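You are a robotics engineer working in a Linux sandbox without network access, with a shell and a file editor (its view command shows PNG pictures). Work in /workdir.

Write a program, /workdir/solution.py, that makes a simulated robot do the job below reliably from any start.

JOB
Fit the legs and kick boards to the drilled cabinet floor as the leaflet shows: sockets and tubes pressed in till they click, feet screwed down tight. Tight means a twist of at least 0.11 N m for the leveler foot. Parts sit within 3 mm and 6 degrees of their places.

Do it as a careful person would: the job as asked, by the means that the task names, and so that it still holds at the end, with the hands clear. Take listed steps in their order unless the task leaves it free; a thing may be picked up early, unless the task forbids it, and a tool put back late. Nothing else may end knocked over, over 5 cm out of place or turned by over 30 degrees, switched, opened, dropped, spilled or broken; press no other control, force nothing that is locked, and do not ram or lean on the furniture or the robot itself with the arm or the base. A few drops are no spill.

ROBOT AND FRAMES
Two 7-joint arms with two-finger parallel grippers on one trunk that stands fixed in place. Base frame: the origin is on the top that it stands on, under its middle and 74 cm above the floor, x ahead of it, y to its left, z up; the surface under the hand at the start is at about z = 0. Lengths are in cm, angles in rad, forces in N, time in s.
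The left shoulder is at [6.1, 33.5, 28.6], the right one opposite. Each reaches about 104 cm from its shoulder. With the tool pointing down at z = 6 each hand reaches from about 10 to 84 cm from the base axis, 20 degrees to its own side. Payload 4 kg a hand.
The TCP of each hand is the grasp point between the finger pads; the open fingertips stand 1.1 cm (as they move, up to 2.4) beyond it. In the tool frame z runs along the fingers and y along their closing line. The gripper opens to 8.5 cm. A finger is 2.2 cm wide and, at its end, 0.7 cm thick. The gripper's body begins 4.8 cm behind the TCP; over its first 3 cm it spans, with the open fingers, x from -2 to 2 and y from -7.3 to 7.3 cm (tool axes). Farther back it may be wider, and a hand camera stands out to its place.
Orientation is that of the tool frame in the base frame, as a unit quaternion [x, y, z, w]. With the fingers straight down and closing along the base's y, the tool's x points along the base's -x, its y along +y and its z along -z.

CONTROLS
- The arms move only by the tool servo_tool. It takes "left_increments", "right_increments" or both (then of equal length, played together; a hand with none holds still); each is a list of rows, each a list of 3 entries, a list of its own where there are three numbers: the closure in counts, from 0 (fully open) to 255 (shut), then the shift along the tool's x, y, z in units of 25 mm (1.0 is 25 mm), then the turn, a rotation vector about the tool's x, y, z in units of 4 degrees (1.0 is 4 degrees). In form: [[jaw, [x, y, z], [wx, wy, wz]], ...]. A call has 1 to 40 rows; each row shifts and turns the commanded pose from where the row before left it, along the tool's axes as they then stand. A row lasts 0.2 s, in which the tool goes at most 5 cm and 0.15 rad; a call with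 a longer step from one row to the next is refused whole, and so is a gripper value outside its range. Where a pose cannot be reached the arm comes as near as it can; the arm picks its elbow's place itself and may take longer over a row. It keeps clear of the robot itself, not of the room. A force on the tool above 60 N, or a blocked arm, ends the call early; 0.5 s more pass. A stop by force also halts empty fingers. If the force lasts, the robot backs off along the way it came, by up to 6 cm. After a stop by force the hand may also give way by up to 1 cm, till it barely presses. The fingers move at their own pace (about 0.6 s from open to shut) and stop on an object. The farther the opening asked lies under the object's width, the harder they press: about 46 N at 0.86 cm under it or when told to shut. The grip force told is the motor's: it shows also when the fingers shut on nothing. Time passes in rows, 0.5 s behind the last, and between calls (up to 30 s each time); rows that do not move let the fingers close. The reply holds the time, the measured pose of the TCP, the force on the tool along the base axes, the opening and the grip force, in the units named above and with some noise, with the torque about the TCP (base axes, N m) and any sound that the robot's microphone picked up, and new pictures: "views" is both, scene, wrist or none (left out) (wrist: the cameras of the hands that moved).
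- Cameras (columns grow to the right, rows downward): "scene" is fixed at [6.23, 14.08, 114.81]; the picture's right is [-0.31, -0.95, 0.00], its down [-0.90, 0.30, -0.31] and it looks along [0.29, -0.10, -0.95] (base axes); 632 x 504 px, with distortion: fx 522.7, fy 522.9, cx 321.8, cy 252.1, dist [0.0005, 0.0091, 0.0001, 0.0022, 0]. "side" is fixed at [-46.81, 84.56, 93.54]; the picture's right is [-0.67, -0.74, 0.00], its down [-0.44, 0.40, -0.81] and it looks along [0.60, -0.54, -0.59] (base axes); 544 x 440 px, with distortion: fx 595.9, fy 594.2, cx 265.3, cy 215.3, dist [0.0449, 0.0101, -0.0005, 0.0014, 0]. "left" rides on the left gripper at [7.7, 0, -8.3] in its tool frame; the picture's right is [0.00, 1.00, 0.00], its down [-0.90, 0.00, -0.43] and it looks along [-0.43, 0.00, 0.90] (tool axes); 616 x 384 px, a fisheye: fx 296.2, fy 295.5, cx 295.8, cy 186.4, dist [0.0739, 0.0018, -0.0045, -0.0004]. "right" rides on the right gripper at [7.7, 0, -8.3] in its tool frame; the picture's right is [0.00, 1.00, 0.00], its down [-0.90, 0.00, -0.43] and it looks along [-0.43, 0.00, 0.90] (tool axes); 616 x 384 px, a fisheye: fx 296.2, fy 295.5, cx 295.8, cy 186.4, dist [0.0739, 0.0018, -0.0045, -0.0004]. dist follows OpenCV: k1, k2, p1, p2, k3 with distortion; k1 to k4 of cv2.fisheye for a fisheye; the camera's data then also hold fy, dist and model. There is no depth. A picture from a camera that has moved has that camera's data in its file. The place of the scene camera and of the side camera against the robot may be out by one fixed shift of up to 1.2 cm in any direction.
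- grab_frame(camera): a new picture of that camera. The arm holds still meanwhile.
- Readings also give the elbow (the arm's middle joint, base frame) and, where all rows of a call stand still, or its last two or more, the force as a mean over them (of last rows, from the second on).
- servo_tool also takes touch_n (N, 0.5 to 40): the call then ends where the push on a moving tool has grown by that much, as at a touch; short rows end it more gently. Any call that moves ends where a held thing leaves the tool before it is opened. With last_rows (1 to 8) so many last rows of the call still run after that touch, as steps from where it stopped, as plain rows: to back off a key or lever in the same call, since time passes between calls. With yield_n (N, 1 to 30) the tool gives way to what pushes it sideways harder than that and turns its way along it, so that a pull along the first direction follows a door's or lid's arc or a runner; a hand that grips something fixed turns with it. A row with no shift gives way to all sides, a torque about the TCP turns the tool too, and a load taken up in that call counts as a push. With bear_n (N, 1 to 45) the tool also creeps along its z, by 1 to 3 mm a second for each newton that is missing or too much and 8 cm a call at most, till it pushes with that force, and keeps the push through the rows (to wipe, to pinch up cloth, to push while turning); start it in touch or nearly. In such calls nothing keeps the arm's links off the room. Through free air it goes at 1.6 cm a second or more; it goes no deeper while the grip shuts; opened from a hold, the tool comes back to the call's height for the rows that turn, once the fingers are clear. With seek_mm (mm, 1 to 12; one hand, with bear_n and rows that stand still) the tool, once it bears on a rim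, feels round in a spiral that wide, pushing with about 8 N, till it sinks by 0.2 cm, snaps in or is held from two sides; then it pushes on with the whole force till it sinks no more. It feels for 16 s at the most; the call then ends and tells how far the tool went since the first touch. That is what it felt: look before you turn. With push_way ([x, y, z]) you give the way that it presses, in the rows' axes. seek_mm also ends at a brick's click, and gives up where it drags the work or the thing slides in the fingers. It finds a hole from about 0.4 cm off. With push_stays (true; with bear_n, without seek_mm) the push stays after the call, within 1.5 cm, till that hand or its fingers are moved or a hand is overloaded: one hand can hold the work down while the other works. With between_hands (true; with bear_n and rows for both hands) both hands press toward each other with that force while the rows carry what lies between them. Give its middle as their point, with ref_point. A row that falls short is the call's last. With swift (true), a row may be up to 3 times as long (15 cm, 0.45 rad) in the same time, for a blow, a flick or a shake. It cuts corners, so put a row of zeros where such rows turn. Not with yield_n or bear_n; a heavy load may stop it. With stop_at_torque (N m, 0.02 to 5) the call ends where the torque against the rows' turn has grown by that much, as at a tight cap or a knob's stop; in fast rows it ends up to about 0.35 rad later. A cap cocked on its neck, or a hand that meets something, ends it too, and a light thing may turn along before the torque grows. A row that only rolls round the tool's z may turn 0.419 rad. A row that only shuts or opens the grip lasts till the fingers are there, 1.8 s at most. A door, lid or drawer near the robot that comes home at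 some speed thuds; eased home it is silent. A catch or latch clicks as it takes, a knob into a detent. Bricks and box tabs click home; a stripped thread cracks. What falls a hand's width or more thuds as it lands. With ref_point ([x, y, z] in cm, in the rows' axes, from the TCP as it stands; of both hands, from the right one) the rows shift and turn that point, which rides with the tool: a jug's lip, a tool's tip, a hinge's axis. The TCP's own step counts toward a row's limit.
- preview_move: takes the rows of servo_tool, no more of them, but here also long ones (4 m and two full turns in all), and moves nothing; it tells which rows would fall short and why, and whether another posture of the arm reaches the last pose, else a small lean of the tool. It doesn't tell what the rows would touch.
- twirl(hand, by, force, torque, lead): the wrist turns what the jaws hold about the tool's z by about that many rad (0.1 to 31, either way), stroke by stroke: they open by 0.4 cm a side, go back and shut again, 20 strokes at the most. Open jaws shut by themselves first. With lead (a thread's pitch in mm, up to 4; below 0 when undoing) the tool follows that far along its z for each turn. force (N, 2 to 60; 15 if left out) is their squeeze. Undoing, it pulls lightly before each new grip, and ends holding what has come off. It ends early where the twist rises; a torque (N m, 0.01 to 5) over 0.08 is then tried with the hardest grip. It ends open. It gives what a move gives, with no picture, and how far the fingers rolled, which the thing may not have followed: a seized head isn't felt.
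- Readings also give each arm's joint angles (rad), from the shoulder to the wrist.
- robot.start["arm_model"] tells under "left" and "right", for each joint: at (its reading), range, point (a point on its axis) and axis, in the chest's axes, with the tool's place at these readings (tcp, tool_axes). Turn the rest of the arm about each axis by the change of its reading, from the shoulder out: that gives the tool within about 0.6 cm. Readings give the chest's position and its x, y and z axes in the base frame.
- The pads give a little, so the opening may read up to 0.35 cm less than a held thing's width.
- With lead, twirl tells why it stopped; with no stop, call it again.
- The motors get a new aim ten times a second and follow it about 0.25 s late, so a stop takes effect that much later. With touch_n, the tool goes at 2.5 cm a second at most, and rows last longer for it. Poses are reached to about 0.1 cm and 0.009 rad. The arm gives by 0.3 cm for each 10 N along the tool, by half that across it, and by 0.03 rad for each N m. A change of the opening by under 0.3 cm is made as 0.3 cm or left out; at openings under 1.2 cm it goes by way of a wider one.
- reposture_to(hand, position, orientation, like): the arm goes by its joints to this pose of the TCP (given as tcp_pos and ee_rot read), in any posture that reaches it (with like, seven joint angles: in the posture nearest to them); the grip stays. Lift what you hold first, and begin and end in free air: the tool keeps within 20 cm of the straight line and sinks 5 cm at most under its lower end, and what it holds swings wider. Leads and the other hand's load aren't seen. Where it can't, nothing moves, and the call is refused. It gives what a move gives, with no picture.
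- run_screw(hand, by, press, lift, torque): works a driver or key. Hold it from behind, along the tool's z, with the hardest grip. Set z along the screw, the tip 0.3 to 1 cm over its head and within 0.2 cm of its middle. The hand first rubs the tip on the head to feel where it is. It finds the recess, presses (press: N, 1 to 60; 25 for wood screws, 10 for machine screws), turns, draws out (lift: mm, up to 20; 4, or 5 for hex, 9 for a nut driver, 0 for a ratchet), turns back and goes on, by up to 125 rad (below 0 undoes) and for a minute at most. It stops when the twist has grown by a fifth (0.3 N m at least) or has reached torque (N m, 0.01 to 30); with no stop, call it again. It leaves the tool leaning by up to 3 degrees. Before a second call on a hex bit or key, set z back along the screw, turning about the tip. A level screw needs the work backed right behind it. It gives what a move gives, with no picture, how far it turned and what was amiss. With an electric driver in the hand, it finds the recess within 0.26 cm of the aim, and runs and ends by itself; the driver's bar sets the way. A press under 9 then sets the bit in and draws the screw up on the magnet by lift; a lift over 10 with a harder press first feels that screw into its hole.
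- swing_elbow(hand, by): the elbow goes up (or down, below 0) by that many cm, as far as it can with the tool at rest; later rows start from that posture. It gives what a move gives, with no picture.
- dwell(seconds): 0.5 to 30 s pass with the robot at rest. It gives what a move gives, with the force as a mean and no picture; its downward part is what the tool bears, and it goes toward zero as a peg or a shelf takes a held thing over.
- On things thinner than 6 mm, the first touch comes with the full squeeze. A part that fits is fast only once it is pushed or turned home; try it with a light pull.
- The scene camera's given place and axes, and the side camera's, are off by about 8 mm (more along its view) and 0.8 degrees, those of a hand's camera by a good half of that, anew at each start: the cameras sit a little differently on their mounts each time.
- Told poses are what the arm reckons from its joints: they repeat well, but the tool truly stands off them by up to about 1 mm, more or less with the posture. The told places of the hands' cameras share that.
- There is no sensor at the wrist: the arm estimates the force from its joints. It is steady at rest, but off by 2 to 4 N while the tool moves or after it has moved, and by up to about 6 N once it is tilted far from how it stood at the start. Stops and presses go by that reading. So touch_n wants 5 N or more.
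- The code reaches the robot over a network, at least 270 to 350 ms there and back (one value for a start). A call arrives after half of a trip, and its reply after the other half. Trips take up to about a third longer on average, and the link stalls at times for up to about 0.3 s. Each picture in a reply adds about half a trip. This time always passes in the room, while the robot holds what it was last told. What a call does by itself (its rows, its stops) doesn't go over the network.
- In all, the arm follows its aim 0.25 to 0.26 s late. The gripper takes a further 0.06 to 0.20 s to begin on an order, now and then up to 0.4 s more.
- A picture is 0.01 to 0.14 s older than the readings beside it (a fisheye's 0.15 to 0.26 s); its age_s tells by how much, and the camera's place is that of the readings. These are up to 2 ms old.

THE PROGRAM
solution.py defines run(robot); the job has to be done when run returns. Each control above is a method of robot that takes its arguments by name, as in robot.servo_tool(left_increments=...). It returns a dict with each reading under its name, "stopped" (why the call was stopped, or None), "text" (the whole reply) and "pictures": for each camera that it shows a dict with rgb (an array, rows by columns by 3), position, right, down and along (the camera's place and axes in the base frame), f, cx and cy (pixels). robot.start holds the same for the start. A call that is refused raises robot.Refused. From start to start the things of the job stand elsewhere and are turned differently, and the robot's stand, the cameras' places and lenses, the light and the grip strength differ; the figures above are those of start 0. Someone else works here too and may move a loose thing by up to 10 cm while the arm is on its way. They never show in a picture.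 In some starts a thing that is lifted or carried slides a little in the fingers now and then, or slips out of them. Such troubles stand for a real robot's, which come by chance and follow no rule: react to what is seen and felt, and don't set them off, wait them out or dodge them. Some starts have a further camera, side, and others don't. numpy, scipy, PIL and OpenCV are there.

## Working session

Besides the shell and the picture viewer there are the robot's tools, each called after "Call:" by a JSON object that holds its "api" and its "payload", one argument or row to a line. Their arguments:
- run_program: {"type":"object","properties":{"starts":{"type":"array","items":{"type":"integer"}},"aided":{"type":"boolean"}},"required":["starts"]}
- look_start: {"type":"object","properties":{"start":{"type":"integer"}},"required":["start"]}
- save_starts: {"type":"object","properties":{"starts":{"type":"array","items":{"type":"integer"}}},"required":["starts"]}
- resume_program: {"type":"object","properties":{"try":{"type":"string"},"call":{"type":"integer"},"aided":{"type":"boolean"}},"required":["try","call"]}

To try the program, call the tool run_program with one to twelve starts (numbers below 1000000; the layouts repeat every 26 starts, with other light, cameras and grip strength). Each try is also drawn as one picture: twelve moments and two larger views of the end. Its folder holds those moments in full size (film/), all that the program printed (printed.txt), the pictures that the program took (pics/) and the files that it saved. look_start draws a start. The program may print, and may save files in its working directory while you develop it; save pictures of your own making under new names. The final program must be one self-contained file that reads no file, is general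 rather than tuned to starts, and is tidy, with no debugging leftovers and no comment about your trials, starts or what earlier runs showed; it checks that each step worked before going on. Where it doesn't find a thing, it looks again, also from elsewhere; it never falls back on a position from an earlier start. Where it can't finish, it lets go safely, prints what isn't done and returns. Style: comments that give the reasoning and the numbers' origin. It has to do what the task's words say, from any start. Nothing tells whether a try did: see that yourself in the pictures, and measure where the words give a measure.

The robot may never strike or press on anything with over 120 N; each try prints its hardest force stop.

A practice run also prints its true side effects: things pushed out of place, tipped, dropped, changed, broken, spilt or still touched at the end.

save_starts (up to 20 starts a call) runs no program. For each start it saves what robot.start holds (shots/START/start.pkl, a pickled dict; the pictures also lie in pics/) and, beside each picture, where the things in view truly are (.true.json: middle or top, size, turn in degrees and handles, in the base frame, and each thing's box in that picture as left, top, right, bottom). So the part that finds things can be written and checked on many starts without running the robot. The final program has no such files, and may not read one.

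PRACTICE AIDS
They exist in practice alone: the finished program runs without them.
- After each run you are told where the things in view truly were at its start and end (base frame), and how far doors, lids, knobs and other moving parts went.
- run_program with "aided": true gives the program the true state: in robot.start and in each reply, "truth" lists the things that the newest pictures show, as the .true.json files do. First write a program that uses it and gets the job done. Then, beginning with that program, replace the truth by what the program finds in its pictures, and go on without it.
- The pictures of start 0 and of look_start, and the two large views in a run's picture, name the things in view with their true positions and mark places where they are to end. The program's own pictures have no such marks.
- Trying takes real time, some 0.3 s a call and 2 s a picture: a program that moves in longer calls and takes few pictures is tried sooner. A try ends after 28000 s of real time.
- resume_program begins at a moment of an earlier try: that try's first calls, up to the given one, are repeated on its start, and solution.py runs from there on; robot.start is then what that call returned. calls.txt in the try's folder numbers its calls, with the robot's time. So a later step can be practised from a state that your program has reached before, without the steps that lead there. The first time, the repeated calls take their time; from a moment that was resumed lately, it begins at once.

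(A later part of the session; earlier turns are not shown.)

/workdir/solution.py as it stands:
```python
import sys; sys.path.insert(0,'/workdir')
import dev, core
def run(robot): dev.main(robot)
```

View /workdir/v/a.png

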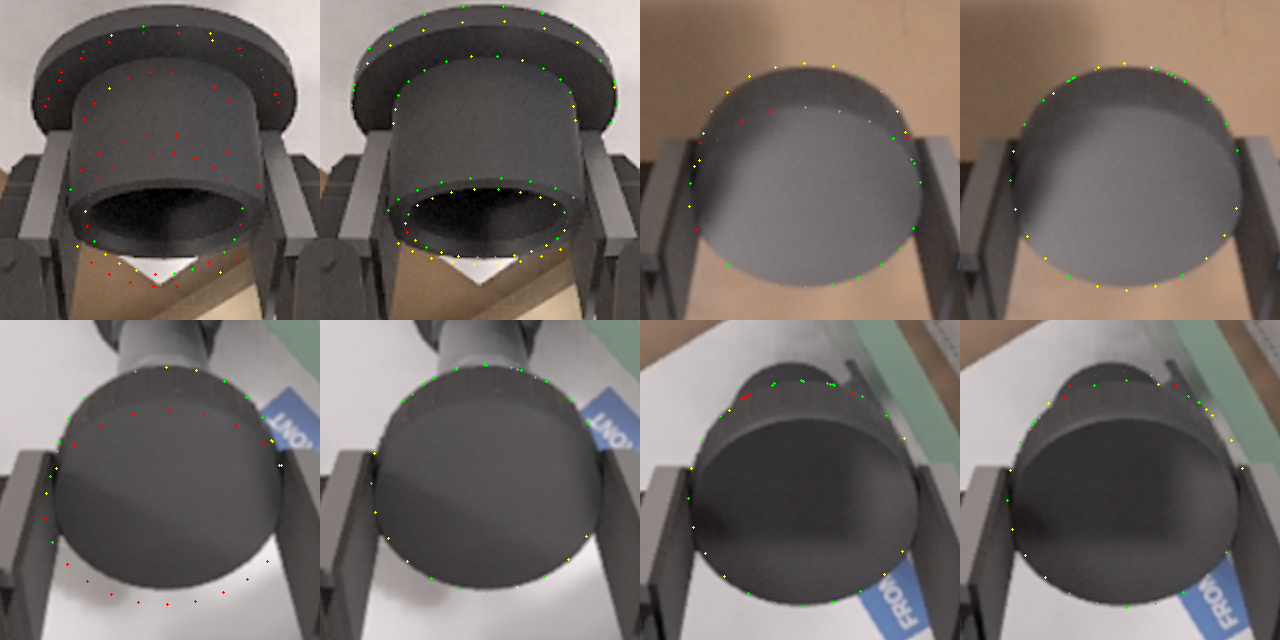

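```bash
cd /workdir && ls && wc -l src/*.py && cat build.sh res.sh && cat src/p0_head.py src/p1*.py
```

```text
__pycache__
build.sh
cam.py
collect.py
core.py
ctx.sh
dev
dev.py
devlib.py
kin.py
layouts.py
lg.sh
mont.py
pics
rect.py
res.sh
runs
shots
sm.sh
solution.py
src
src_016
start0
survey.py
survey2.py
v
xlib.py
    16 src/p0_head.py
   291 src/p1_shapes.py
   118 src/p2_arm.py
   426 src/p3_vision.py
   276 src/p4_motion.py
   221 src/p5_plan.py
   319 src/p6_bench.py
   487 src/p7_job.py
  2154 total
#!/bin/sh
cd /workdir; cat src/p*.py > core.py; python3 -c "import core"
#!/bin/sh
# res.sh folder n : make solution.py resume from a checkpoint
cat > /workdir/solution.py <<EOF
import sys; sys.path.insert(0,'/workdir')
import dev, core
def run(robot): dev.main(robot$( [ -n "$1" ] && echo ", resume=('$1', $2)"))
EOF
"""Fit legs and kick boards to a drilled cabinet floor with a two-armed robot.

The leaflet's order is kept: sockets, tubes, long board, short board with corner connector, feet.
Lengths are in cm, angles in rad, forces in N; poses are 4 x 4 matrices in the base frame.
"""
import collections
import contextlib
import functools
import itertools
import math

import cv2
import numpy as np
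from scipy.sparse.csgraph import dijkstra
from scipy.spatial.transform import Rotation


# ======================================================================== poses and solids

X, Y, Z = np.eye(3)
DEG = math.pi / 180


def shift(v):
    """The pose(s) that shift by v."""
    v = np.asarray(v, float)
    pose = np.tile(np.eye(4), v.shape[:-1] + (1, 1))
    pose[..., :3, 3] = v
    return pose


def turn(axis, angle):
    """The pose(s) that turn about a unit axis through the origin."""
    k = np.cross(np.eye(3), axis)
    angle = np.asarray(angle, float)[..., None, None]
    pose = np.tile(np.eye(4), angle.shape[:-2] + (1, 1))
    pose[..., :3, :3] += np.sin(angle) * k + (1 - np.cos(angle)) * (k @ k)
    return pose


def twist(shift_and_rotvec):
    """The pose of a shift and a rotation vector."""
    pose = shift(shift_and_rotvec[:3])
    pose[:3, :3] = Rotation.from_rotvec(shift_and_rotvec[3:]).as_matrix()
    return pose


def flat(x, y, yaw, z=0.0):
    return shift([x, y, z]) @ turn(Z, yaw)


def inv(pose):
    return np.linalg.inv(pose)


def place(pose):
    return pose[..., :3, 3]


def heading(pose):
    return math.atan2(pose[1, 0], pose[0, 0])


def carry(pose, points):
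    """Points (n x 3) under a pose or under each of several."""
    return np.asarray(points) @ np.swapaxes(pose[..., :3, :3], -1, -2) + pose[..., None, :3, 3]


def length(v):
    return np.linalg.norm(v, axis=-1)


def unit(v):
    return v / np.maximum(length(v), 1e-9)[..., None]


def apart(a, b):
    """Distance and angle between two poses."""
    return length(place(a) - place(b)), Rotation.from_matrix(a[:3, :3].T @ b[:3, :3]).magnitude()


def between(a, b, share):
    """The pose at that share of the straight way from a to b."""
    rotvec = Rotation.from_matrix(a[:3, :3].T @ b[:3, :3]).as_rotvec()
    return shift(share * (place(b) - place(a))) @ a @ twist([0, 0, 0, *(share * rotvec)])


class Solid(collections.namedtuple("Solid", "pose half round")):
    """A box or (round) a cylinder along its z, by its middle and half sizes."""

    def moved(self, pose):
        return Solid(pose @ self.pose, self.half, self.round)

    def grown(self, by):
        return Solid(self.pose, self.half + by, self.round)

    def distance(self, points):
        """Signed distance of points from the surface."""
        local = np.abs((points - place(self.pose)) @ self.pose[:3, :3])
        if self.round:
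            over = np.stack([np.hypot(local[:, 0], local[:, 1]), local[:, 2]], 1) - self.half[1:]
        else:
            over = local - self.half
        return length(np.maximum(over, 0)) + np.minimum(over.max(1), 0)

    def hides(self, eye, points):
        """Which points the solid hides from the eye."""
        o = (eye - place(self.pose)) @ self.pose[:3, :3]
        d = (points - eye) @ self.pose[:3, :3] + 1e-9
        a, b = (-self.half - o) / d, (self.half - o) / d
        enter, leave = np.minimum(a, b).max(1), np.maximum(a, b).min(1)
        if self.round:
            dd = d[:, 0] ** 2 + d[:, 1] ** 2
            middle = -(d[:, :2] @ o[:2]) / dd
            chord = np.sqrt(np.maximum(middle ** 2 - (o[:2] @ o[:2] - self.half[0] ** 2) / dd, 0))
            enter, leave = np.maximum(enter, middle - chord), np.minimum(leave, middle + chord)
        return (enter < leave) & (enter < 1) & (leave > 0)

    def pieces(self):
        """The solid cut into pieces that are short enough to look straight in a fisheye picture."""
        counts = np.ceil(self.half / 5).astype(int)
        if self.round:
            counts[:2] = 1
        half = self.half / counts
        return [Solid(self.pose @ shift((2 * np.array(index) + 1) * half - self.half), half, self.round)
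                for index in np.ndindex(*counts)]

    def corners(self):
        """Points whose hull is the solid."""
        if self.round:
            around = np.arange(16) * math.pi / 8
            local = [(math.cos(a), math.sin(a), z) for z in (-1, 1) for a in around]
        else:
            local = list(itertools.product((-1, 1), repeat=3))
        return carry(self.pose, local * self.half)


def box(x0, x1, y0, y1, z0, z1):
    low, high = np.array([x0, y0, z0], float), np.array([x1, y1, z1], float)
    return Solid(shift((low + high) / 2), np.abs(high - low) / 2, False)


def cylinder(radius, z0, z1, x=0.0, y=0.0):
    return Solid(shift([x, y, (z0 + z1) / 2]), np.array([radius, radius, (z1 - z0) / 2]), True)


def gaps(points, radii, solids, far=3.0):
    """The least gap, up to `far`, between each set of balls (n x m x 3) and the solids."""
    points, radii = points.reshape(-1, 3), np.broadcast_to(radii, points.shape[:-1])
    count, radii = radii.shape, radii.ravel()
    gap = np.full(len(points), far)
    x, y, low = points[:, 0].copy(), points[:, 1].copy(), points[:, 2] - radii - far
    for solid in solids:
        extent = np.abs(solid.pose[:3, :3]) @ solid.half
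        middle = place(solid.pose)
        near = np.flatnonzero(low < middle[2] + extent[2])
        near = near[np.abs(y[near] - middle[1]) < extent[1] + far + radii[near]]
        near = near[np.abs(x[near] - middle[0]) < extent[0] + far + radii[near]]
        if len(near):
            gap[near] = np.minimum(gap[near], solid.distance(points[near]) - radii[near])
    return gap.reshape(count).min(-1)


# ======================================================================== the kit and the bench
# Sizes were measured in calibrated hand-camera pictures and by touch. Each part's origin lies in
# the middle of the end that goes down, with z up as the part is fitted.

FLOOR_TOP = 1.8
HOLES = [(-9.5, -7.5), (9.5, -7.5), (-9.5, 7.5), (9.5, 7.5)]    # the front is the floor's -y side
PITCH = 0.4                          # of a foot's thread, which has three turns
CLIP_OUT = 3.95                      # from a board's middle plane to the axes of its clips
CLIPS = {"long board": ((-10.6, 8.4), 3.4, 4.8), "short board": ((-6.4, 8.6), 5.2, 6.6)}   # x, z, z


def board_shape(kind, half_length):
    along, z0, z1 = CLIPS[kind]
    return ([box(-half_length, half_length, -0.6, 0.6, 0, 9)]
            + [box(x - 0.7, x + 0.7, 0.6, CLIP_OUT - 1.7, z0, z1) for x in along]
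            + [cylinder(1.8, z0, z1, x, CLIP_OUT) for x in along])


SHAPES = {
    "floor": [box(-15, 15, -13, 13, 0, FLOOR_TOP)],
    "socket": [cylinder(0.7, 0, 1.2), cylinder(2.8, 1.2, 1.6), cylinder(1.88, 1.6, 4.2)],
    "tube": [cylinder(1.4, 0.12, 8.98), cylinder(1.06, 0, 9.1)],     # bevelled ends, one with a bore
    "foot": [cylinder(0.9, 0, 1.6), cylinder(2.3, 1.6, 3.4)],       # the ribs of its pad stand out to 2.4
    "long board": board_shape("long board", 13.6),
    "short board": board_shape("short board", 11.6),
    # A square core with two channels, open toward +x and +y, between fins.
    "connector": [box(-0.9, 0.9, -0.9, 0.9, 0, 9),
                  box(0.9, 1.7, -0.9, -0.7, 0, 9), box(0.9, 1.7, 0.7, 0.9, 0, 9),
                  box(-0.9, -0.7, 0.9, 1.7, 0, 9), box(0.7, 0.9, 0.9, 1.7, 0, 9)],
    "racks": [box(-16, 16, y - 2.25, y + 2.25, 0, top) for y, top in ((8, 1.4), (0, 1.4), (-7.5, 1.8))],
    # The leaflet leans back from its lower edge (the origin) on a stand behind it.
    "leaflet": [box(0, 31.2, -21, 21, -0.1, 0.1).moved(turn(Y, -60 * DEG)), box(0, 17, -21, 21, 0, 0.2)],
}
ROUND = ("socket", "tube", "foot")
BOARDS = ("long board", "short board")

# The places in the floor's frame, as the leaflet's view from above has them. The connector's core
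# clears the boards' ends by only 0.05 cm, so they are set 0.12 cm off it, within the play of their clips.
CORNER = (HOLES[0][0] - CLIP_OUT, HOLES[0][1] - CLIP_OUT)
SEATS = {
    "socket": [shift([x, y, 0.6]) for x, y in HOLES],
    "tube": [shift([x, y, 2.3]) for x, y in HOLES],
    "foot": [shift([x, y, 9.8]) for x, y in HOLES],
    "long board": [flat(1.1 + 0.12, CORNER[1], 0, FLOOR_TOP)],
    "short board": [flat(CORNER[0], 1.1 + 0.12, -math.pi / 2, FLOOR_TOP)],
    "connector": [flat(*CORNER, 0, FLOOR_TOP)],
}

# How far over its seat a part first meets what it goes into or over.
ENTRY = {"socket": 1.2, "tube": 2.5, "long board": 6.2, "short board": 4.4, "connector": 9.0, "foot": 1.6}
# How far over its seat it is let go: a foot lies on the start of its thread, and the connector
# slides down the rest by itself, as one finger is then just over a board.
PROUD = {"connector": 2.4, "foot": 1.2}

# The racks are fixed to the table. In their frame: the table's outline, the low holders for the boards
# and the connector, and the next bench with its own things and leaflet.
TABLE = np.array([(-42, -30), (18, -30), (38, -10), (38, 70), (18, 90), (-42, 90)])
FIXTURES = ([box(x - 1.5, x + 1.5, y - 1.9, y + 1.9, 0, 1.6) for x in (-9.5, 9.5) for y in (59.8, 69.3)]
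            + [box(-16.3, -15.6, 50.3, 54.5, 0, 1.1), box(-16.3, -12.3, 53.8, 54.5, 0, 1.1)]
            + [box(-60, 30, -130, -35, 0, 8), box(-12, 18, -130, -42, 0, 29)])

# The robot's camera post (foot, plate, leaning pole) and the two columns that carry the arms.
POLE = shift([0, 0, 11]) @ turn(Y, -15.5 * DEG)
POST = [cylinder(5.3, 0, 7), cylinder(4, 7, 11), box(-13, 8, -3.2, 3.2, 9, 13), cylinder(2.4, 0, 100).moved(POLE)]
BEHIND_POST = box(-80, 0, -1, 1, 0, 100).moved(POLE)     # an arm that reaches round the back finds no way out
COLUMNS = {side: [cylinder(4.9, 0, 16, 6, y), cylinder(6.4, 16, 30, 6, y), box(-1, 6, y - 3.6, y + 3.6, 0, 9)]
           for side, y in (("left", 33), ("right", -33))}


class Thing:
    """A part or a piece of furniture; a fitted part has a seat, its pose in the floor's frame."""

    def __init__(self, kind, pose, seat=None):
        self.kind, self.pose, self.seat = kind, pose, seat
        self.score = 0.0             # how well it matched the pictures
        self.bore = 0.0              # of a tube: the evidence that its open end is its top
        self.home = False            # it is fitted for good: clicked in, screwed tight
        self.lost = False            # it has gone to a place not yet known
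        self.tried = []              # tool poses in which a hand has gone for it
        self.offered = 0             # how often it has been brought to a seat since it was picked up

    def solids(self):
        return [solid.moved(self.pose) for solid in SHAPES[self.kind]]

    def body(self):
        return max(self.solids(), key=lambda solid: solid.half.prod())

    def points(self):
        return carry(self.pose, balls(self.kind))

    def middle(self):
        return place(self.pose @ shift([0, 0, height(self.kind) / 2]))

    def lowest(self):
        """The height of its lowest point; a board's clips are open and never reach under its edge."""
        return min(solid.corners()[:, 2].min() for solid in ([self.body()] if self.kind in BOARDS else self.solids()))

    def tilt(self):
        """In degrees from upright."""
        return math.acos(np.clip(self.pose[2, 2], -1, 1)) / DEG


def solids_of(things):
    return [solid for thing in things for solid in thing.solids()]


def height(kind):
    return max(solid.pose[2, 3] + solid.half[2] for solid in SHAPES[kind])


@functools.cache
def balls(kind):
    """Small balls all over a part, to check its way while it is carried."""
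    points = []
    for solid in SHAPES[kind]:
        steps = [np.linspace(-h, h, 2 + int(h)) for h in solid.half]
        if solid.round:
            around = np.arange(8) * math.pi / 4
            local = [(solid.half[0] * math.cos(a), solid.half[0] * math.sin(a), z)
                     for a in around for z in steps[2]]
        else:
            local = list(itertools.product(*steps))
        points.append(carry(solid.pose, local))
    return np.vstack(points)


def resting(kind, tilt, roll=0):
    """The pose of a kind that lies on the table with its middle over the origin, tilted by degrees."""
    pose = turn(X if kind in BOARDS else Y, tilt * DEG) @ turn(Z, roll * DEG) @ shift([0, 0, -height(kind) / 2])
    return shift(-Thing(kind, pose).lowest() * Z) @ pose


def spun(pose, kind, count):
    """A pose turned about the upright through the thing's middle, in `count` equal steps."""
    middle = shift(Thing(kind, pose).middle())
    return list(middle @ turn(Z, np.arange(count) * 2 * math.pi / count) @ inv(middle) @ pose)


# The tilts at which a kind can lie still, as follows from its shape: a socket also on peg and flange, on
# flange and collar, or on its head; a foot on stem and pad, on its rim, or on its sole; a board on its
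# clips or on its face. The connector is the same with its ends exchanged.
RESTS = {"socket": (0, 29, 109.5, 180), "foot": (0, 49, 90, 180), "tube": (0, 90), "connector": (0, 90),
         "long board": (0, -36, 90), "short board": (0, -48, 90)}
END_OVER = {"tube": shift([0, 0, 9.1]) @ turn(Y, math.pi), "connector": shift([0, 0, 9]) @ turn(unit(X + Y), math.pi)}
```

```bash
cd /workdir && cat src/p2*.py src/p3*.py
```

```text
# ======================================================================== the robot's geometry

FULL_OPENING = 8.5
DOWN = turn(Y, math.pi)              # fingers down, the camera on the side of -x
# The hand camera in the tool frame: x to the picture's right, y down it, z along the view.
CAMERA = shift([7.7, 0, -8.3]) @ turn(Y, -math.asin(0.43)) @ turn(Z, math.pi / 2)


def tip_reach(opening):
    """How far the fingertips stand beyond the TCP: they swing on 5.67 cm links (fitted to touches)."""
    return math.sqrt(5.67 ** 2 - (max(opening, 1.1) / 2 - 0.55) ** 2) - 3.2


def pad_balls(opening):
    """The finger pads (2.2 x 0.7 x 3.8 cm) in the tool frame, as rows of x, y, z, radius."""
    y, tip = opening / 2, tip_reach(opening)
    one = [(x, y + 0.35, tip - back, 0.35) for x in (-0.75, 0, 0.75) for back in (0.35, 1.1, 2.0, 3.0)]
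    one += [(x, y + out, tip, 0) for x in (-1.1, 1.1) for out in (0, 0.7)]
    return np.vstack([one, np.multiply(one, [1, -1, 1, 1])])


def body_balls(opening):
    """The rest of the hand likewise: links, palm, hand camera and the wrist's sensor housing."""
    y, tip = opening / 2, tip_reach(opening)
    knuckle, root = np.array([y + 2.2, tip - 5.0]), np.array([5.2 + y / 4, -8.4])
    hinge, pivot = np.array([y + 0.7, tip - 4.6]), np.array([1.3, -7.6])
    one = [(0, y + 0.65, tip - 2.6, 0.7)]
    one += [(x, y + 1.1, tip - 3.8, 0.9) for x in (-0.5, 0.5)]
    one += [(x, *(knuckle + s * (root - knuckle)), 1.1) for x in (-0.5, 0.5) for s in (0, 0.35, 0.7, 1)]
    one += [(x, *(hinge + s * (pivot - hinge)), 1.0) for x in (-1, 1) for s in (0, 0.4, 0.8)]
    one += [(0, 2.0, -8.6, 2.6), (0, 4.2, -8.8, 1.7), (6.2, 2.8, -18.2, 2.2)]
    middle = [(0, 0, -10.8, 4.0), (0, 0, -14, 4.2), (5, 0, -11.5, 1.8), (8.2, 0, -9.4, 3.0),
              (6.2, 0, -18.2, 2.4)]
    return np.vstack([one, np.multiply(one, [1, -1, 1, 1]), middle])


class Chain:
    """One arm's kinematics, from the model that the robot tells."""

    def __init__(self, start, side):
        model, chest = start["arm_model"][side], np.array(start["chest position"])
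        self.limits = np.array(model["range"])
        self.axes, self.points = unit(np.array(model["axis"])), np.array(model["point"]) + chest
        self.tool = shift(np.array(model["tcp"]) + chest)
        self.tool[:3, :3] = Rotation.from_matrix(np.transpose(model["tool_axes"])).as_matrix()
        # Refer all to zero readings, where the arm stands straight up with axes along z and y.
        self.tool, self.points, self.axes = self.forward(-np.array(model["at"]))
        self.signs = np.sign(self.axes.sum(1))

    def forward(self, q):
        """The tool's pose, and a point and the axis of each joint."""
        q = np.asarray(q, float)
        link = np.tile(np.eye(4), q.shape[:-1] + (1, 1))
        points, axes = [], []
        for i, (point, axis) in enumerate(zip(self.points, self.axes)):
            points.append(link[..., :3, :3] @ point + place(link))
            axes.append(link[..., :3, :3] @ axis)
            link = link @ turn(axis, q[..., i])
            link[..., :3, 3] = points[-1] - link[..., :3, :3] @ point
        return link @ self.tool, np.stack(points, -2), np.stack(axes, -2)

    def follow(self, q, pose, steps=3):
        """Joints for a nearby pose by the least change, as the robot's servo finds them."""
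        for _ in range(steps):
            tool, points, axes = self.forward(q)
            lever = np.cross(axes, place(tool)[..., None, :] - points)
            rows = np.concatenate([lever / 30, axes], -1)      # 30 cm count as much as 1 rad
            off = pose[..., :3, :3] @ np.swapaxes(tool[..., :3, :3], -1, -2)
            spin = (off - np.swapaxes(off, -1, -2))[..., [2, 0, 1], [1, 2, 0]] / 2
            error = np.concatenate([(place(pose) - place(tool)) / 30, spin], -1)[..., None]
            q = q + (rows @ np.linalg.solve(np.swapaxes(rows, -1, -2) @ rows + 1e-3 * np.eye(6), error))[..., 0]
        return q

    def postures(self, poses):
        """Joints (n x 14 x 7) for n tool poses: seven leans of the elbow, the wrist bent either way.

        The closed form is that of a ball shoulder and a ball wrist; NaN where there is none.
        """
        upper, fore = self.points[3, 2] - self.points[1, 2], self.points[5, 2] - self.points[3, 2]
        shoulder = np.array([*self.points[0, :2], self.points[1, 2]])
        aside = self.points[2, 1] - self.points[0, 1], self.points[4, 1] - self.points[2, 1]
        wrist = (place(poses) - (self.tool[2, 3] - self.points[5, 2]) * poses[:, :3, 2] - shoulder)[:, None]
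        q3 = np.array([0, -0.5, 0.5, -1.0, 1.0, -1.5, 1.5]) + 0 * wrist[..., 0]
        sideways = 0.0
        with np.errstate(invalid="ignore"):
            for _ in range(3):      # the links' small side offsets, by iteration
                square = (wrist ** 2).sum(-1) - aside[1] ** 2 - 2 * aside[0] * sideways + aside[0] ** 2
                q4 = np.arccos((square - upper ** 2 - fore ** 2) / (2 * upper * fore)) + 0 * q3
                sideways = fore * np.sin(q4) * np.sin(q3) + aside[1] * np.cos(q3) + aside[0]
            ahead = fore * np.sin(q4) * np.cos(q3) - aside[1] * np.sin(q3)
            out = np.sqrt(wrist[..., 0] ** 2 + wrist[..., 1] ** 2 - sideways ** 2)
            q1 = np.arctan2(wrist[..., 1], wrist[..., 0]) - np.arctan2(sideways, out)
            q2 = np.arctan2(out, wrist[..., 2]) - np.arctan2(ahead, upper + fore * np.cos(q4))
            arm = turn(Z, q1) @ turn(Y, q2) @ turn(Z, q3) @ turn(Y, q4)
            rest = np.swapaxes(arm[..., :3, :3], -1, -2) @ poses[:, None, :3, :3] @ self.tool[:3, :3].T
            q5, q6 = np.arctan2(rest[..., 1, 2], rest[..., 0, 2]), np.arccos(rest[..., 2, 2])
            q7 = np.arctan2(rest[..., 2, 1], -rest[..., 2, 0])
            q = np.concatenate([np.stack([q1, q2, q3, q4, q5, q6, q7], -1),
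                                np.stack([q1, q2, q3, q4, q5 + math.pi, -q6, q7 + math.pi], -1)], 1)
            return (q * self.signs + math.pi) % (2 * math.pi) - math.pi

    def room(self, q):
        """How far the joint nearest to its end is from it."""
        return np.minimum(q - self.limits[:, 0], self.limits[:, 1] - q).min(-1)

    # Balls along the links, as shares of the way from one joint's point to another's.
    LINKS = np.array([(1, 3, 0, 7.0), (1, 3, 0.2, 6.3), (1, 3, 0.4, 5.3), (1, 3, 0.6, 5.3), (1, 3, 0.8, 6.3),
                      (3, 5, 0, 7.0), (3, 5, 0.22, 5.8), (3, 5, 0.44, 4.6), (3, 5, 0.63, 4.6),
                      (3, 5, 0.82, 5.2), (5, 6, 0, 5.8), (5, 6, 0.3, 5.0), (5, 6, 0.58, 4.3),
                      (5, 6, 0.82, 4.3)])

    def link_balls(self, q):
        """Middles and radii of the balls that cover the arm from the shoulder to the hand."""
        points = self.forward(q)[1]
        a, b = points[..., self.LINKS[:, 0].astype(int), :], points[..., self.LINKS[:, 1].astype(int), :]
        return a + self.LINKS[:, 2:3] * (b - a), self.LINKS[:, 3]



# ======================================================================== pictures

# Ranges of warmth, greenness and lightness against the table's, as measured on the things: all that is
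# grey, black or white lies 0.5 below the table in warmth, the blue label 1.1.
GREY = ((-0.75, -0.27), (-1, 0.03))
TINTS = {"socket": (*GREY, (-9, 0.0)), "foot": (*GREY, (-1.3, 0.15)), "tube": (*GREY, (-0.65, 0.8)),
         "connector": (*GREY, (-0.1, 9)), "floor": ((-9, -0.27), (-1, 0.03), (0.1, 9)),
         "label": ((-9, -0.75), (-1, 1), (-0.8, 9)), "leaflet": ((-9, -0.22), (-1, 1), (-0.5, 9)),
         "racks": ((-0.25, 9), (0.025, 1), (0.05, 9)), "table": ((-0.2, 9), (-1, 1), (-9, 9)),
         "clip": (*GREY, (-9, 0.2)),
         **{board: ((-9, -0.25), (0.05, 1), (-9, 9)) for board in BOARDS}}

CELL = 0.5
CELLS = np.stack(np.meshgrid(np.arange(-30, 90, CELL), np.arange(-90, 90, CELL), indexing="ij"), -1)


class View:
    """A hand camera's picture, with the robot as it stood then."""

    def __init__(self, picture, arm, arms):
        self.arm, self.rgb = arm, picture["rgb"].astype(np.float32)
        self.told = shift(picture["position"])
        self.told[:3, :3] = Rotation.from_matrix(
            np.transpose([picture["right"], picture["down"], picture["along"]])).as_matrix()
        self.focal = np.array([picture["f"], picture["fy"]])
        self.centre, self.bend = np.array([picture["cx"], picture["cy"]]), np.array(picture["dist"])
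        # How far off the robot is in each pixel; the own finger pads are drawn exactly.
        self.depth = np.full(self.rgb.shape[:2], 999, np.float32)
        self.depth[-28:] = 0                     # the palm
        y, tip = arm.width / 2, tip_reach(arm.width)
        self.pads = [box(-1.2, 1.2, s * (y - 0.08), s * (y + 0.85), tip - 4.2, tip + 0.1).moved(arm.tool)
                     for s in (-1, 1)]
        for other in arms:
            middles, radii = other.balls()
            for middle, radius in zip(middles, radii):
                if other is not arm or radius > 0.5:
                    self.paint_ball(middle, radius + (0.15 if radius < 3 else 0.5))
        for solid in POST + COLUMNS["left"] + COLUMNS["right"]:
            for piece in solid.pieces():
                self.paint(self.depth, piece.grown(0.3))
        # Colours are logarithms of ratios, which shadows hardly change, and are taken against the
        # table's: that is the commonest warm colour in the middle of the bench.
        red, green, blue = np.moveaxis(np.log(cv2.GaussianBlur(self.rgb, (0, 0), 0.8) + 8), 2, 0)
        colours = np.dstack([red - blue, green - (red + blue) / 2, (red + green + blue) / 3])
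        pixels = self.pixels(np.dstack([CELLS, 0 * CELLS[..., 0]])[length(CELLS - [30, 0]) < 45])[None, ::3]
        bench = self.sample(colours, pixels)[0][self.sample(self.depth, pixels)[0] == 999]
        bench = bench[bench[:, 0] > 0.2]
        colours -= np.median(bench, 0) if len(bench) > 20 else (0.5, 0, 4.5)
        self.warm, self.green, light = np.moveaxis(colours, 2, 0)
        bare = (self.warm > -0.15).astype(np.float32)
        self.light = light - cv2.blur(light * bare, (91, 91)) / (cv2.blur(bare, (91, 91)) + 0.1)
        self.tints = {}

    @property
    def pose(self):
        return self.told @ self.arm.mount

    def pixels(self, points):
        """Where points show, by OpenCV's fisheye model."""
        local = (points - place(self.pose)) @ self.pose[:3, :3]
        out = np.maximum(np.hypot(local[..., 0], local[..., 1]), 1e-9)
        angle = np.minimum(np.arctan2(out, local[..., 2]), 1.5)
        bent = angle * np.polyval([*self.bend[::-1], 1], angle ** 2)
        return local[..., :2] * (bent / out)[..., None] * self.focal + self.centre

    def sample(self, image, pixels, outside=0.0):
        """The image's values at pixels (n x m x 2)."""
        return cv2.remap(image, pixels.astype(np.float32), None, cv2.INTER_LINEAR,
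                         borderValue=(outside,) * 4)

    def tint(self, kind):
        """How well each pixel has the kind's colour, from 0 to 1."""
        if kind not in self.tints:
            ranges = zip((self.warm, self.green, self.light), TINTS[kind], (0.15, 0.04, 0.3))
            self.tints[kind] = np.prod([np.clip(0.5 + np.minimum(image - low, high - image) / soft, 0, 1)
                                        for image, (low, high), soft in ranges], 0)
        return self.tints[kind]

    def unlike(self, floor):
        """A mask without the pixels that show the bare cabinet floor, which is as colourless as the parts."""
        depth = np.full_like(self.depth, 999)
        for piece in floor.body().grown(0.15).pieces():
            self.paint(depth, piece)
        there = (depth < 999) & (self.depth == 999)
        return ~there | (np.abs(self.light - np.median(self.light[there])) > 0.2) if there.any() else ~there

    def paint_outline(self, depth, points, distance):
        pixels = self.pixels(points)
        if ((points - place(self.pose)) @ self.pose[:3, 2]).min() > 0:
            layer = np.full_like(depth, 999)
            cv2.fillConvexPoly(layer, cv2.convexHull(np.round(pixels).astype(np.int32)), float(distance))
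            np.minimum(depth, layer, out=depth)

    def paint(self, depth, solid):
        """Enter a solid in a map of depths, at the distance of its middle."""
        self.paint_outline(depth, solid.corners(), length(place(solid.pose) - place(self.pose)))

    def paint_ball(self, middle, radius):
        ray = middle - place(self.pose)
        distance = length(ray)
        if distance > 1.1 * radius:
            across = unit(np.cross(ray, self.pose[:3, 0] + 0.01))
            around = np.arange(12)[:, None] * math.pi / 6
            ring = np.cos(around) * across + np.sin(around) * np.cross(unit(ray), across)
            self.paint_outline(self.depth, middle + ring * radius / math.sqrt(1 - (radius / distance) ** 2),
                               distance - radius)

    def shows(self, points, solids):
        """Which points are in the picture and hidden neither by the robot nor by the solids."""
        eye, pixels = place(self.pose), self.pixels(points)
        seen = self.sample(self.depth, np.round(pixels)[None])[0] > length(points - eye)
        seen &= (pixels > 2).all(1) & (pixels < np.array(self.depth.shape[::-1]) - 3).all(1)
        middle = points.mean(0)
        spread, ray = length(points - middle).max(), middle - eye
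        for solid in solids + self.pads:
            offset = place(solid.pose) - eye
            aside = offset - np.clip(offset @ ray / (ray @ ray), 0, 1) * ray
            if seen.any() and length(aside) < spread + length(solid.half):
                seen &= ~solid.hides(eye, points)
        return seen


# ---------------------------------------------------------------- coarse search by colour

def evidence(kind, views, known, heights):
    """For each height a map over the table: the share of the views that show the kind's colour there."""
    total, weight = np.zeros((2, len(heights), *CELLS.shape[:2]), np.float32)
    for view in views:
        depth, tint = view.depth.copy(), view.tint(kind)
        for solid in view.pads + [piece for thing in known if thing.kind not in ("floor", "racks")
                                  for solid in thing.solids() for piece in solid.pieces()]:
            view.paint(depth, solid)
        for floor in [thing for thing in known if thing.kind == "floor"]:
            tint = tint * view.unlike(floor)
        for i, z in enumerate(heights):
            points = np.dstack([CELLS, np.full(CELLS.shape[:2], z)])
            pixels, distance = view.pixels(points), length(points - place(view.pose))
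            # Near views count more; what is known is neither a find nor the bare table.
            sharp = (view.sample(depth, np.round(pixels)) > distance + 3) * (45 / distance) ** 3
            total[i] += sharp * view.sample(tint, pixels)
            weight[i] += sharp
    return total / (weight + 0.1)


def guesses(kind, rest, yaws, views, known, count, where=True):
< truncated lines 266-277 >
...e(-reach, reach + 1) * CELL
    best, best_yaw = np.full((2, *CELLS.shape[:2]), -9.0)
    for yaw in yaws:
        score = 0
        for z, chart in zip(heights, maps):
            points = carry(turn(Z, -yaw), np.stack(np.meshgrid(steps, steps, z, indexing="ij"), -1).reshape(-1, 3))
            distance = np.min([solid.distance(points) for solid in solids], 0).reshape(len(steps), -1)
            inside, around = distance < 0, (distance > 0.8) & (distance < 2)
            score = score + cv2.filter2D(chart, -1, inside / inside.sum() - 0.6 * around / around.sum())
        best_yaw[score > best] = yaw
        best = np.maximum(best, score)
    poses, best = [], np.where(where, best, -9)
    for _ in range(count):
        cell = np.unravel_index(best.argmax(), best.shape)
        if best[cell] < 0.2 * len(heights):
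            break
        poses.append(flat(*CELLS[cell], best_yaw[cell]) @ rest)
        best[length(CELLS - CELLS[cell]) < max(3, 0.4 * reach * CELL)] = -9
    return poses


# ---------------------------------------------------------------- exact poses from edges

# Circles that show as edges besides those of the solids.
MARKS = {"floor": [cylinder(0.72, FLOOR_TOP, FLOOR_TOP, x, y) for x, y in HOLES],
         "socket": [cylinder(1.5, 4.2, 4.2)],
         **{kind: [cylinder(1.5, top, top, x, CLIP_OUT) for x in along] for kind, (along, _, top) in CLIPS.items()}}


@functools.cache
def creases(kind):
    """Points on a kind's fixed edges, and the edges' directions."""
    points, ways = [], []
    for solid in SHAPES[kind] + MARKS.get(kind, []):
        if solid.round:
            around = np.arange(24) * math.pi / 12
            ring = np.c_[np.cos(around), np.sin(around), 0 * around]
            for z in {-solid.half[2], solid.half[2]}:
                points.append(carry(solid.pose, ring * solid.half[0] + z * Z))
                ways.append(np.cross(Z, ring) @ solid.pose[:3, :3].T)
            continue
        for axis, a, b in itertools.product(range(3), (-1, 1), (-1, 1)):
            # The connector's long sides mirror the table and are faint; its ends tell more.
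            count = min(round(4 * math.sqrt(solid.half[axis])), 3 if kind == "connector" else 99)
            along = (np.arange(count) + 0.5) / count * 2 - 1
            local = np.roll(np.c_[along, a + 0 * along, b + 0 * along], axis, 1)
            points.append(carry(solid.pose, local * solid.half))
            ways.append(np.tile(solid.pose[:3, axis], (count, 1)))
    points, ways = np.vstack(points), np.vstack(ways)
    if kind == "connector":         # where two of its solids join flush there is no edge
        first = np.roll(ways, 1, 1)
        filled = sum(np.min([solid.distance(points + 0.03 * (a * first + b * np.cross(ways, first)))
                             for solid in SHAPES[kind]], 0) < 0 for a in (-1, 1) for b in (-1, 1))
        return points[filled % 2 == 1], ways[filled % 2 == 1]
    there = (points[:, 1] < CLIP_OUT + 0.9) | (kind not in BOARDS)      # the clips are open behind
    return points[there], ways[there]


def outline(thing, eye):
    """The creases of a thing, and the lines where its cylinders turn away from the eye."""
    points, ways = creases(thing.kind)
    points, ways = [carry(thing.pose, points)], [ways @ thing.pose[:3, :3].T]
    for solid in thing.solids():
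        x, y, _ = carry(inv(solid.pose), [eye])[0]
        radius, count = solid.half[0], int(solid.half[2] * 3)
        if solid.round and count and math.hypot(x, y) > radius:
            for sign in (-1, 1):
                angle = math.atan2(y, x) + sign * math.acos(radius / math.hypot(x, y))
                along = ((np.arange(count) + 0.5) / count * 2 - 1) * solid.half[2]
                points.append(carry(solid.pose, along[:, None] * Z + radius * turn(Z, angle)[:3, 0]))
                ways.append(np.tile(solid.pose[:3, 2], (count, 1)))
    return np.vstack(points), np.vstack(ways)


Edges = collections.namedtuple("Edges", "points pull miss strength")


def edges(thing, view, solids, reach):
    """Look for the thing's edges up to `reach` pixels from where they should show.

    Gives the points, the pixels that each moves across its edge per cm of shift (pull), the pixels
    by which the edge was found off (miss), and how clear it is, from 0 to 1.
    """
    points, ways = outline(thing, place(view.pose))
    seen = view.shows(points, solids + [solid.grown(-0.04) for solid in thing.solids()])
    points, ways = points[seen], ways[seen]
    if not len(points):
        return Edges(points, points, np.zeros(0), np.zeros(0))
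    pixels = view.pixels(points)
    slope = (view.pixels(points[:, None] + 0.01 * np.eye(3)) - pixels[:, None]) / 0.01
    along = unit(np.einsum("ni,nij->nj", ways, slope))
    across = along[:, ::-1] * [-1, 1]
    steps = np.arange(-2 * reach - 4, 2 * reach + 5) / 2
    line = pixels[:, None] + steps[:, None] * across[:, None]
    colours = np.mean([view.sample(view.rgb, line + k * along[:, None]) for k in (-1, 0, 1)], 0)
    step = length(colours[:, 3:] - colours[:, :-3])
    contrast = step / ((colours[:, 3:] + colours[:, :-3]).mean(2) / 2 + 25)
    steps = (steps[3:] + steps[:-3])[1:-1] / 2
    before, here, after = step[:, :-2], step[:, 1:-1], step[:, 2:]
    clear = np.clip(contrast[:, 1:-1] / 0.2 - 0.25, 0, 1) * ((here >= before) & (here > after))
    rows = np.arange(len(points))
    best = ((clear + 0.5 * contrast[:, 1:-1] * (clear > 0)) * np.exp(-(steps / reach) ** 2)).argmax(1)
    before, here, after = before[rows, best], here[rows, best], after[rows, best]
    miss = steps[best] + np.clip(0.25 * (after - before) / np.maximum(2 * here - before - after, 1e-6), -0.5, 0.5)
    return Edges(points, np.einsum("nij,nj->ni", slope, across), miss, clear[rows, best])


def levers(found, frame):
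    """Pixels of miss per unit of shift and of turn along the axes of a frame."""
    return np.c_[found.pull @ frame[:3, :3], np.cross(found.points - place(frame), found.pull) @ frame[:3, :3]]


def fit(thing, views, solids, spread, frame=None, reach=6, mounts=(), riders=()):
    """Move a thing onto its edges in the views; its riders go along, and their edges count too.

    `spread` is how far it may be off in shift and turn along the frame's axes (the base's, about its
    middle, if none is given). The camera mounts of the arms given are fitted with it. Gives the share
    of its edges that then show where they should.
    """
    frame = shift(thing.middle()) if frame is None else frame
    group = {member: member.pose for member in (thing, *riders)}
    starts = [arm.mount for arm in mounts]
    spread = np.concatenate([spread] + [[0.6] * 3 + [0.012] * 3] * len(mounts)) + 1e-6
    change = np.zeros(len(spread))

    def cover(member):
        return solids + [solid for other in group if other is not member for solid in other.solids()]

    for reach in [max(2, round(reach * share)) for share in (1, 1, 0.7, 0.5, 0.35, 0.2, 0.2)]:
        rows, misses, weights = [], [], []
        for view, member in itertools.product(views, group):
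            found = edges(member, view, cover(member), reach)
            rows.append(np.hstack([levers(found, frame)]
                                  + [-levers(found, view.pose) * (arm is view.arm) for arm in mounts]))
            misses.append(found.miss)
            weights.append(found.strength)
        rows, misses, weights = np.vstack(rows), np.concatenate(misses), np.concatenate(weights)
        step = np.zeros(len(spread))
        for _ in range(4):          # least squares in which far edges lose their say
            weighed = rows.T * weights / (1 + ((misses - rows @ step) / (0.3 * reach)) ** 2) ** 2
            step = np.linalg.solve(weighed @ rows + np.diag(spread ** -2.0), weighed @ misses - change / spread ** 2)
        change += step
        for member, start in group.items():
            member.pose = frame @ twist(change[:6]) @ inv(frame) @ start
        for i, arm in enumerate(mounts):
            arm.mount = starts[i] @ twist(change[6 * i + 6:6 * i + 12])
    return support([edges(member, view, cover(member), 3) for view, member in itertools.product(views, group)])


def support(found):
    """The share of edges that show within about a pixel and 0.05 cm of their places."""
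    return (sum((f.strength * np.exp(-(f.miss / (0.9 + 0.05 * length(f.pull))) ** 2)).sum() for f in found)
            / (sum(len(f.miss) for f in found) + 5))


# ---------------------------------------------------------------- finding things

# Scores: a part in its true pose gets 0.4 to 0.85 (the shiny connector from 0.3), one in a wrong pose
# up to 0.5, and a stain, hole or shadow mostly under 0.25.
LIKELY, SURE = 0.25, 0.55


def best_views(thing, views, solids, count=6):
    """The views that show most of a thing from nearest by."""
    points = thing.points()
    worth = [view.shows(points, solids).mean() / length(thing.middle() - place(view.pose)) ** 2 for view in views]
    return [views[i] for i in np.argsort(worth)[::-1][:count] if worth[i] > 0]


def shade(points, views, solids, image):
    """The mean of image(view) at the points, in all views that show them."""
    values = [view.sample(image(view), view.pixels(points)[None])[0][view.shows(points, solids)] for view in views]
    return np.concatenate(values).sum() / max(1, sum(map(len, values)))


def colouring(thing, views, solids):
    """How well the thing has its kind's colour, from 0 to 1."""
    body = thing.body()
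    points = carry(body.pose, list(itertools.product((-0.55, 0, 0.55), repeat=3)) * body.half)
    if thing.kind == "connector":    # only its upper face does not mirror the table
        points[:, 2] = body.corners()[:, 2].max()
    match = shade(points, views, solids, lambda view: view.tint(thing.kind))
    if thing.kind in BOARDS:         # the grey stems of its clips tell which way it faces
        stems = np.array([place(stem.pose @ shift([x, y, stem.half[2]]))
                          for stem in thing.solids()[1:3] for x in (-0.3, 0.3) for y in (0, 0.5)])
        match *= 0.5 + 0.5 * shade(stems, views, solids + [body], lambda view: view.tint("clip"))
    return match


def settle(kind, poses, views, solids, reach=6, lean=None):
    """The best fit of a kind from several first poses at about one place, as a thing with a score."""
    things = [Thing(kind, pose) for pose in poses]
    views = best_views(things[0], views, solids)
    # Sockets and feet wobble on their narrow ends by up to 6 degrees.
    lean = lean or {"socket": 0.06, "foot": 0.06, "tube": 0.015}.get(kind, 0)
    for thing in things if views else ():
        match = fit(thing, views, solids, [1, 1, 0.05 + lean * (1 + 8 * lean), lean, lean, 0.3], reach=reach)
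        thing.score = match * colouring(thing, views, solids) * (thing.lowest() > -0.5)
    return max(things, key=lambda thing: thing.score)


def variants(thing, fallen):
    """Poses at a thing's place that look much alike in a coarse search."""
    kind = thing.kind
    if kind in ("socket", "foot"):
        ground = shift([*thing.middle()[:2], thing.lowest() * (thing.lowest() > 0.6)])
        return [pose for tilt in RESTS[kind][:None if fallen else 2]
                for pose in spun(ground @ resting(kind, tilt), kind, 6 if tilt % 180 else 1)]
    if kind == "connector":          # turned about the middle of its outline
        angles = np.arange(0, 360, 30 if thing.tilt() < 45 else 90) * DEG
        return list(thing.pose @ shift([0.4, 0.4, 0]) @ turn(Z, angles) @ shift([-0.4, -0.4, 0]))
    return spun(thing.pose, kind, 2 if kind in BOARDS else 1)


def resolve(thing, views, solids, fallen, reach=6):
    """The best of a first fit and its variants; one that has fallen may also lean on something."""
    if thing.score < SURE or thing.kind == "connector":      # which is nearly square
        variant = settle(thing.kind, variants(thing, fallen), views, solids, reach)
        thing = variant if variant.score > thing.score + 0.03 else thing
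    if thing.score < SURE and fallen and len(views) > 1:
        leaning = settle(thing.kind, [thing.pose], views, solids, 10, 0.25)
        thing = leaning if leaning.score > thing.score + 0.1 else thing
    return thing


def overlap(a, b):
    points = a.points() + 0.35 * (a.middle() - a.points())
    return min(solid.distance(points).min() for solid in b.solids()) < -0.1


def hiding(things):
    """Solids that hide what lies behind the things, but not the edges of what touches them."""
    return [solid.grown(-min(0.1, solid.half.min() / 2)) for solid in solids_of(things)]


def candidates(kind, views, known, where, count, fallen):
    """First fits of a kind wherever its colour shows: on the table, or on the racks or the cabinet floor."""
    solids, supports = hiding(known), solids_of(thing for thing in known if thing.kind in ("floor", "racks"))
    # Sockets and feet look much the same in all their rests. Only tubes lie on their sides unless they fell.
    for tilt in RESTS[kind][:None if kind == "tube" or fallen and kind not in ROUND else 1]:
        yaws = np.arange(0, 180 if kind not in BOARDS or tilt >= 0 else 360, 5 if kind in BOARDS else 10 if tilt else 180)
        for pose in guesses(kind, resting(kind, tilt), yaws * DEG, views, known, count, where):
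            under = Thing(kind, pose).points() * [1, 1, 0] + Z
            tops = [2 * solid.half[2] for solid in supports if solid.distance(under).min() < -0.3]
            poses = [pose, shift(max(tops) * Z) @ pose] if tops and fallen else [pose]
            yield settle(kind, poses, views, solids, 6 if kind in ROUND else 10)


def search(kinds, views, known, where, fallen, hints=(), doubt=lambda thing: 0):
    """The best new things for a list of kinds (one each), of which none stands in another.

    Hints are things that may be there, and doubt(thing) is taken off a score in choosing among finds.
    """
    solids, found = hiding(known), []
    for kind in sorted(set(kinds)):
        firsts = [settle(kind, [hint.pose], views, solids) for hint in hints if hint.kind == kind]
        firsts += candidates(kind, views, known, where, 2 * kinds.count(kind) + 6, fallen)
        firsts.sort(key=lambda thing: doubt(thing) - thing.score)
        found += [resolve(thing, views, solids, fallen) for thing in firsts[:kinds.count(kind) + 5] if thing.score > 0.08]
    chosen, wanted = [], list(kinds)
    for thing in sorted(found, key=lambda thing: doubt(thing) - thing.score):
        others = chosen + [other for other in known if other.kind in SEATS and other.seat is None]
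        if thing.kind in wanted and thing.score > LIKELY and not any(overlap(thing, other) for other in others):
            chosen.append(thing)
            wanted.remove(thing.kind)
    if chosen and wanted:            # what stands close beside a find shows better once that is known
        chosen += search(wanted, views, known + chosen, where, fallen, hints, doubt)
    return chosen
```

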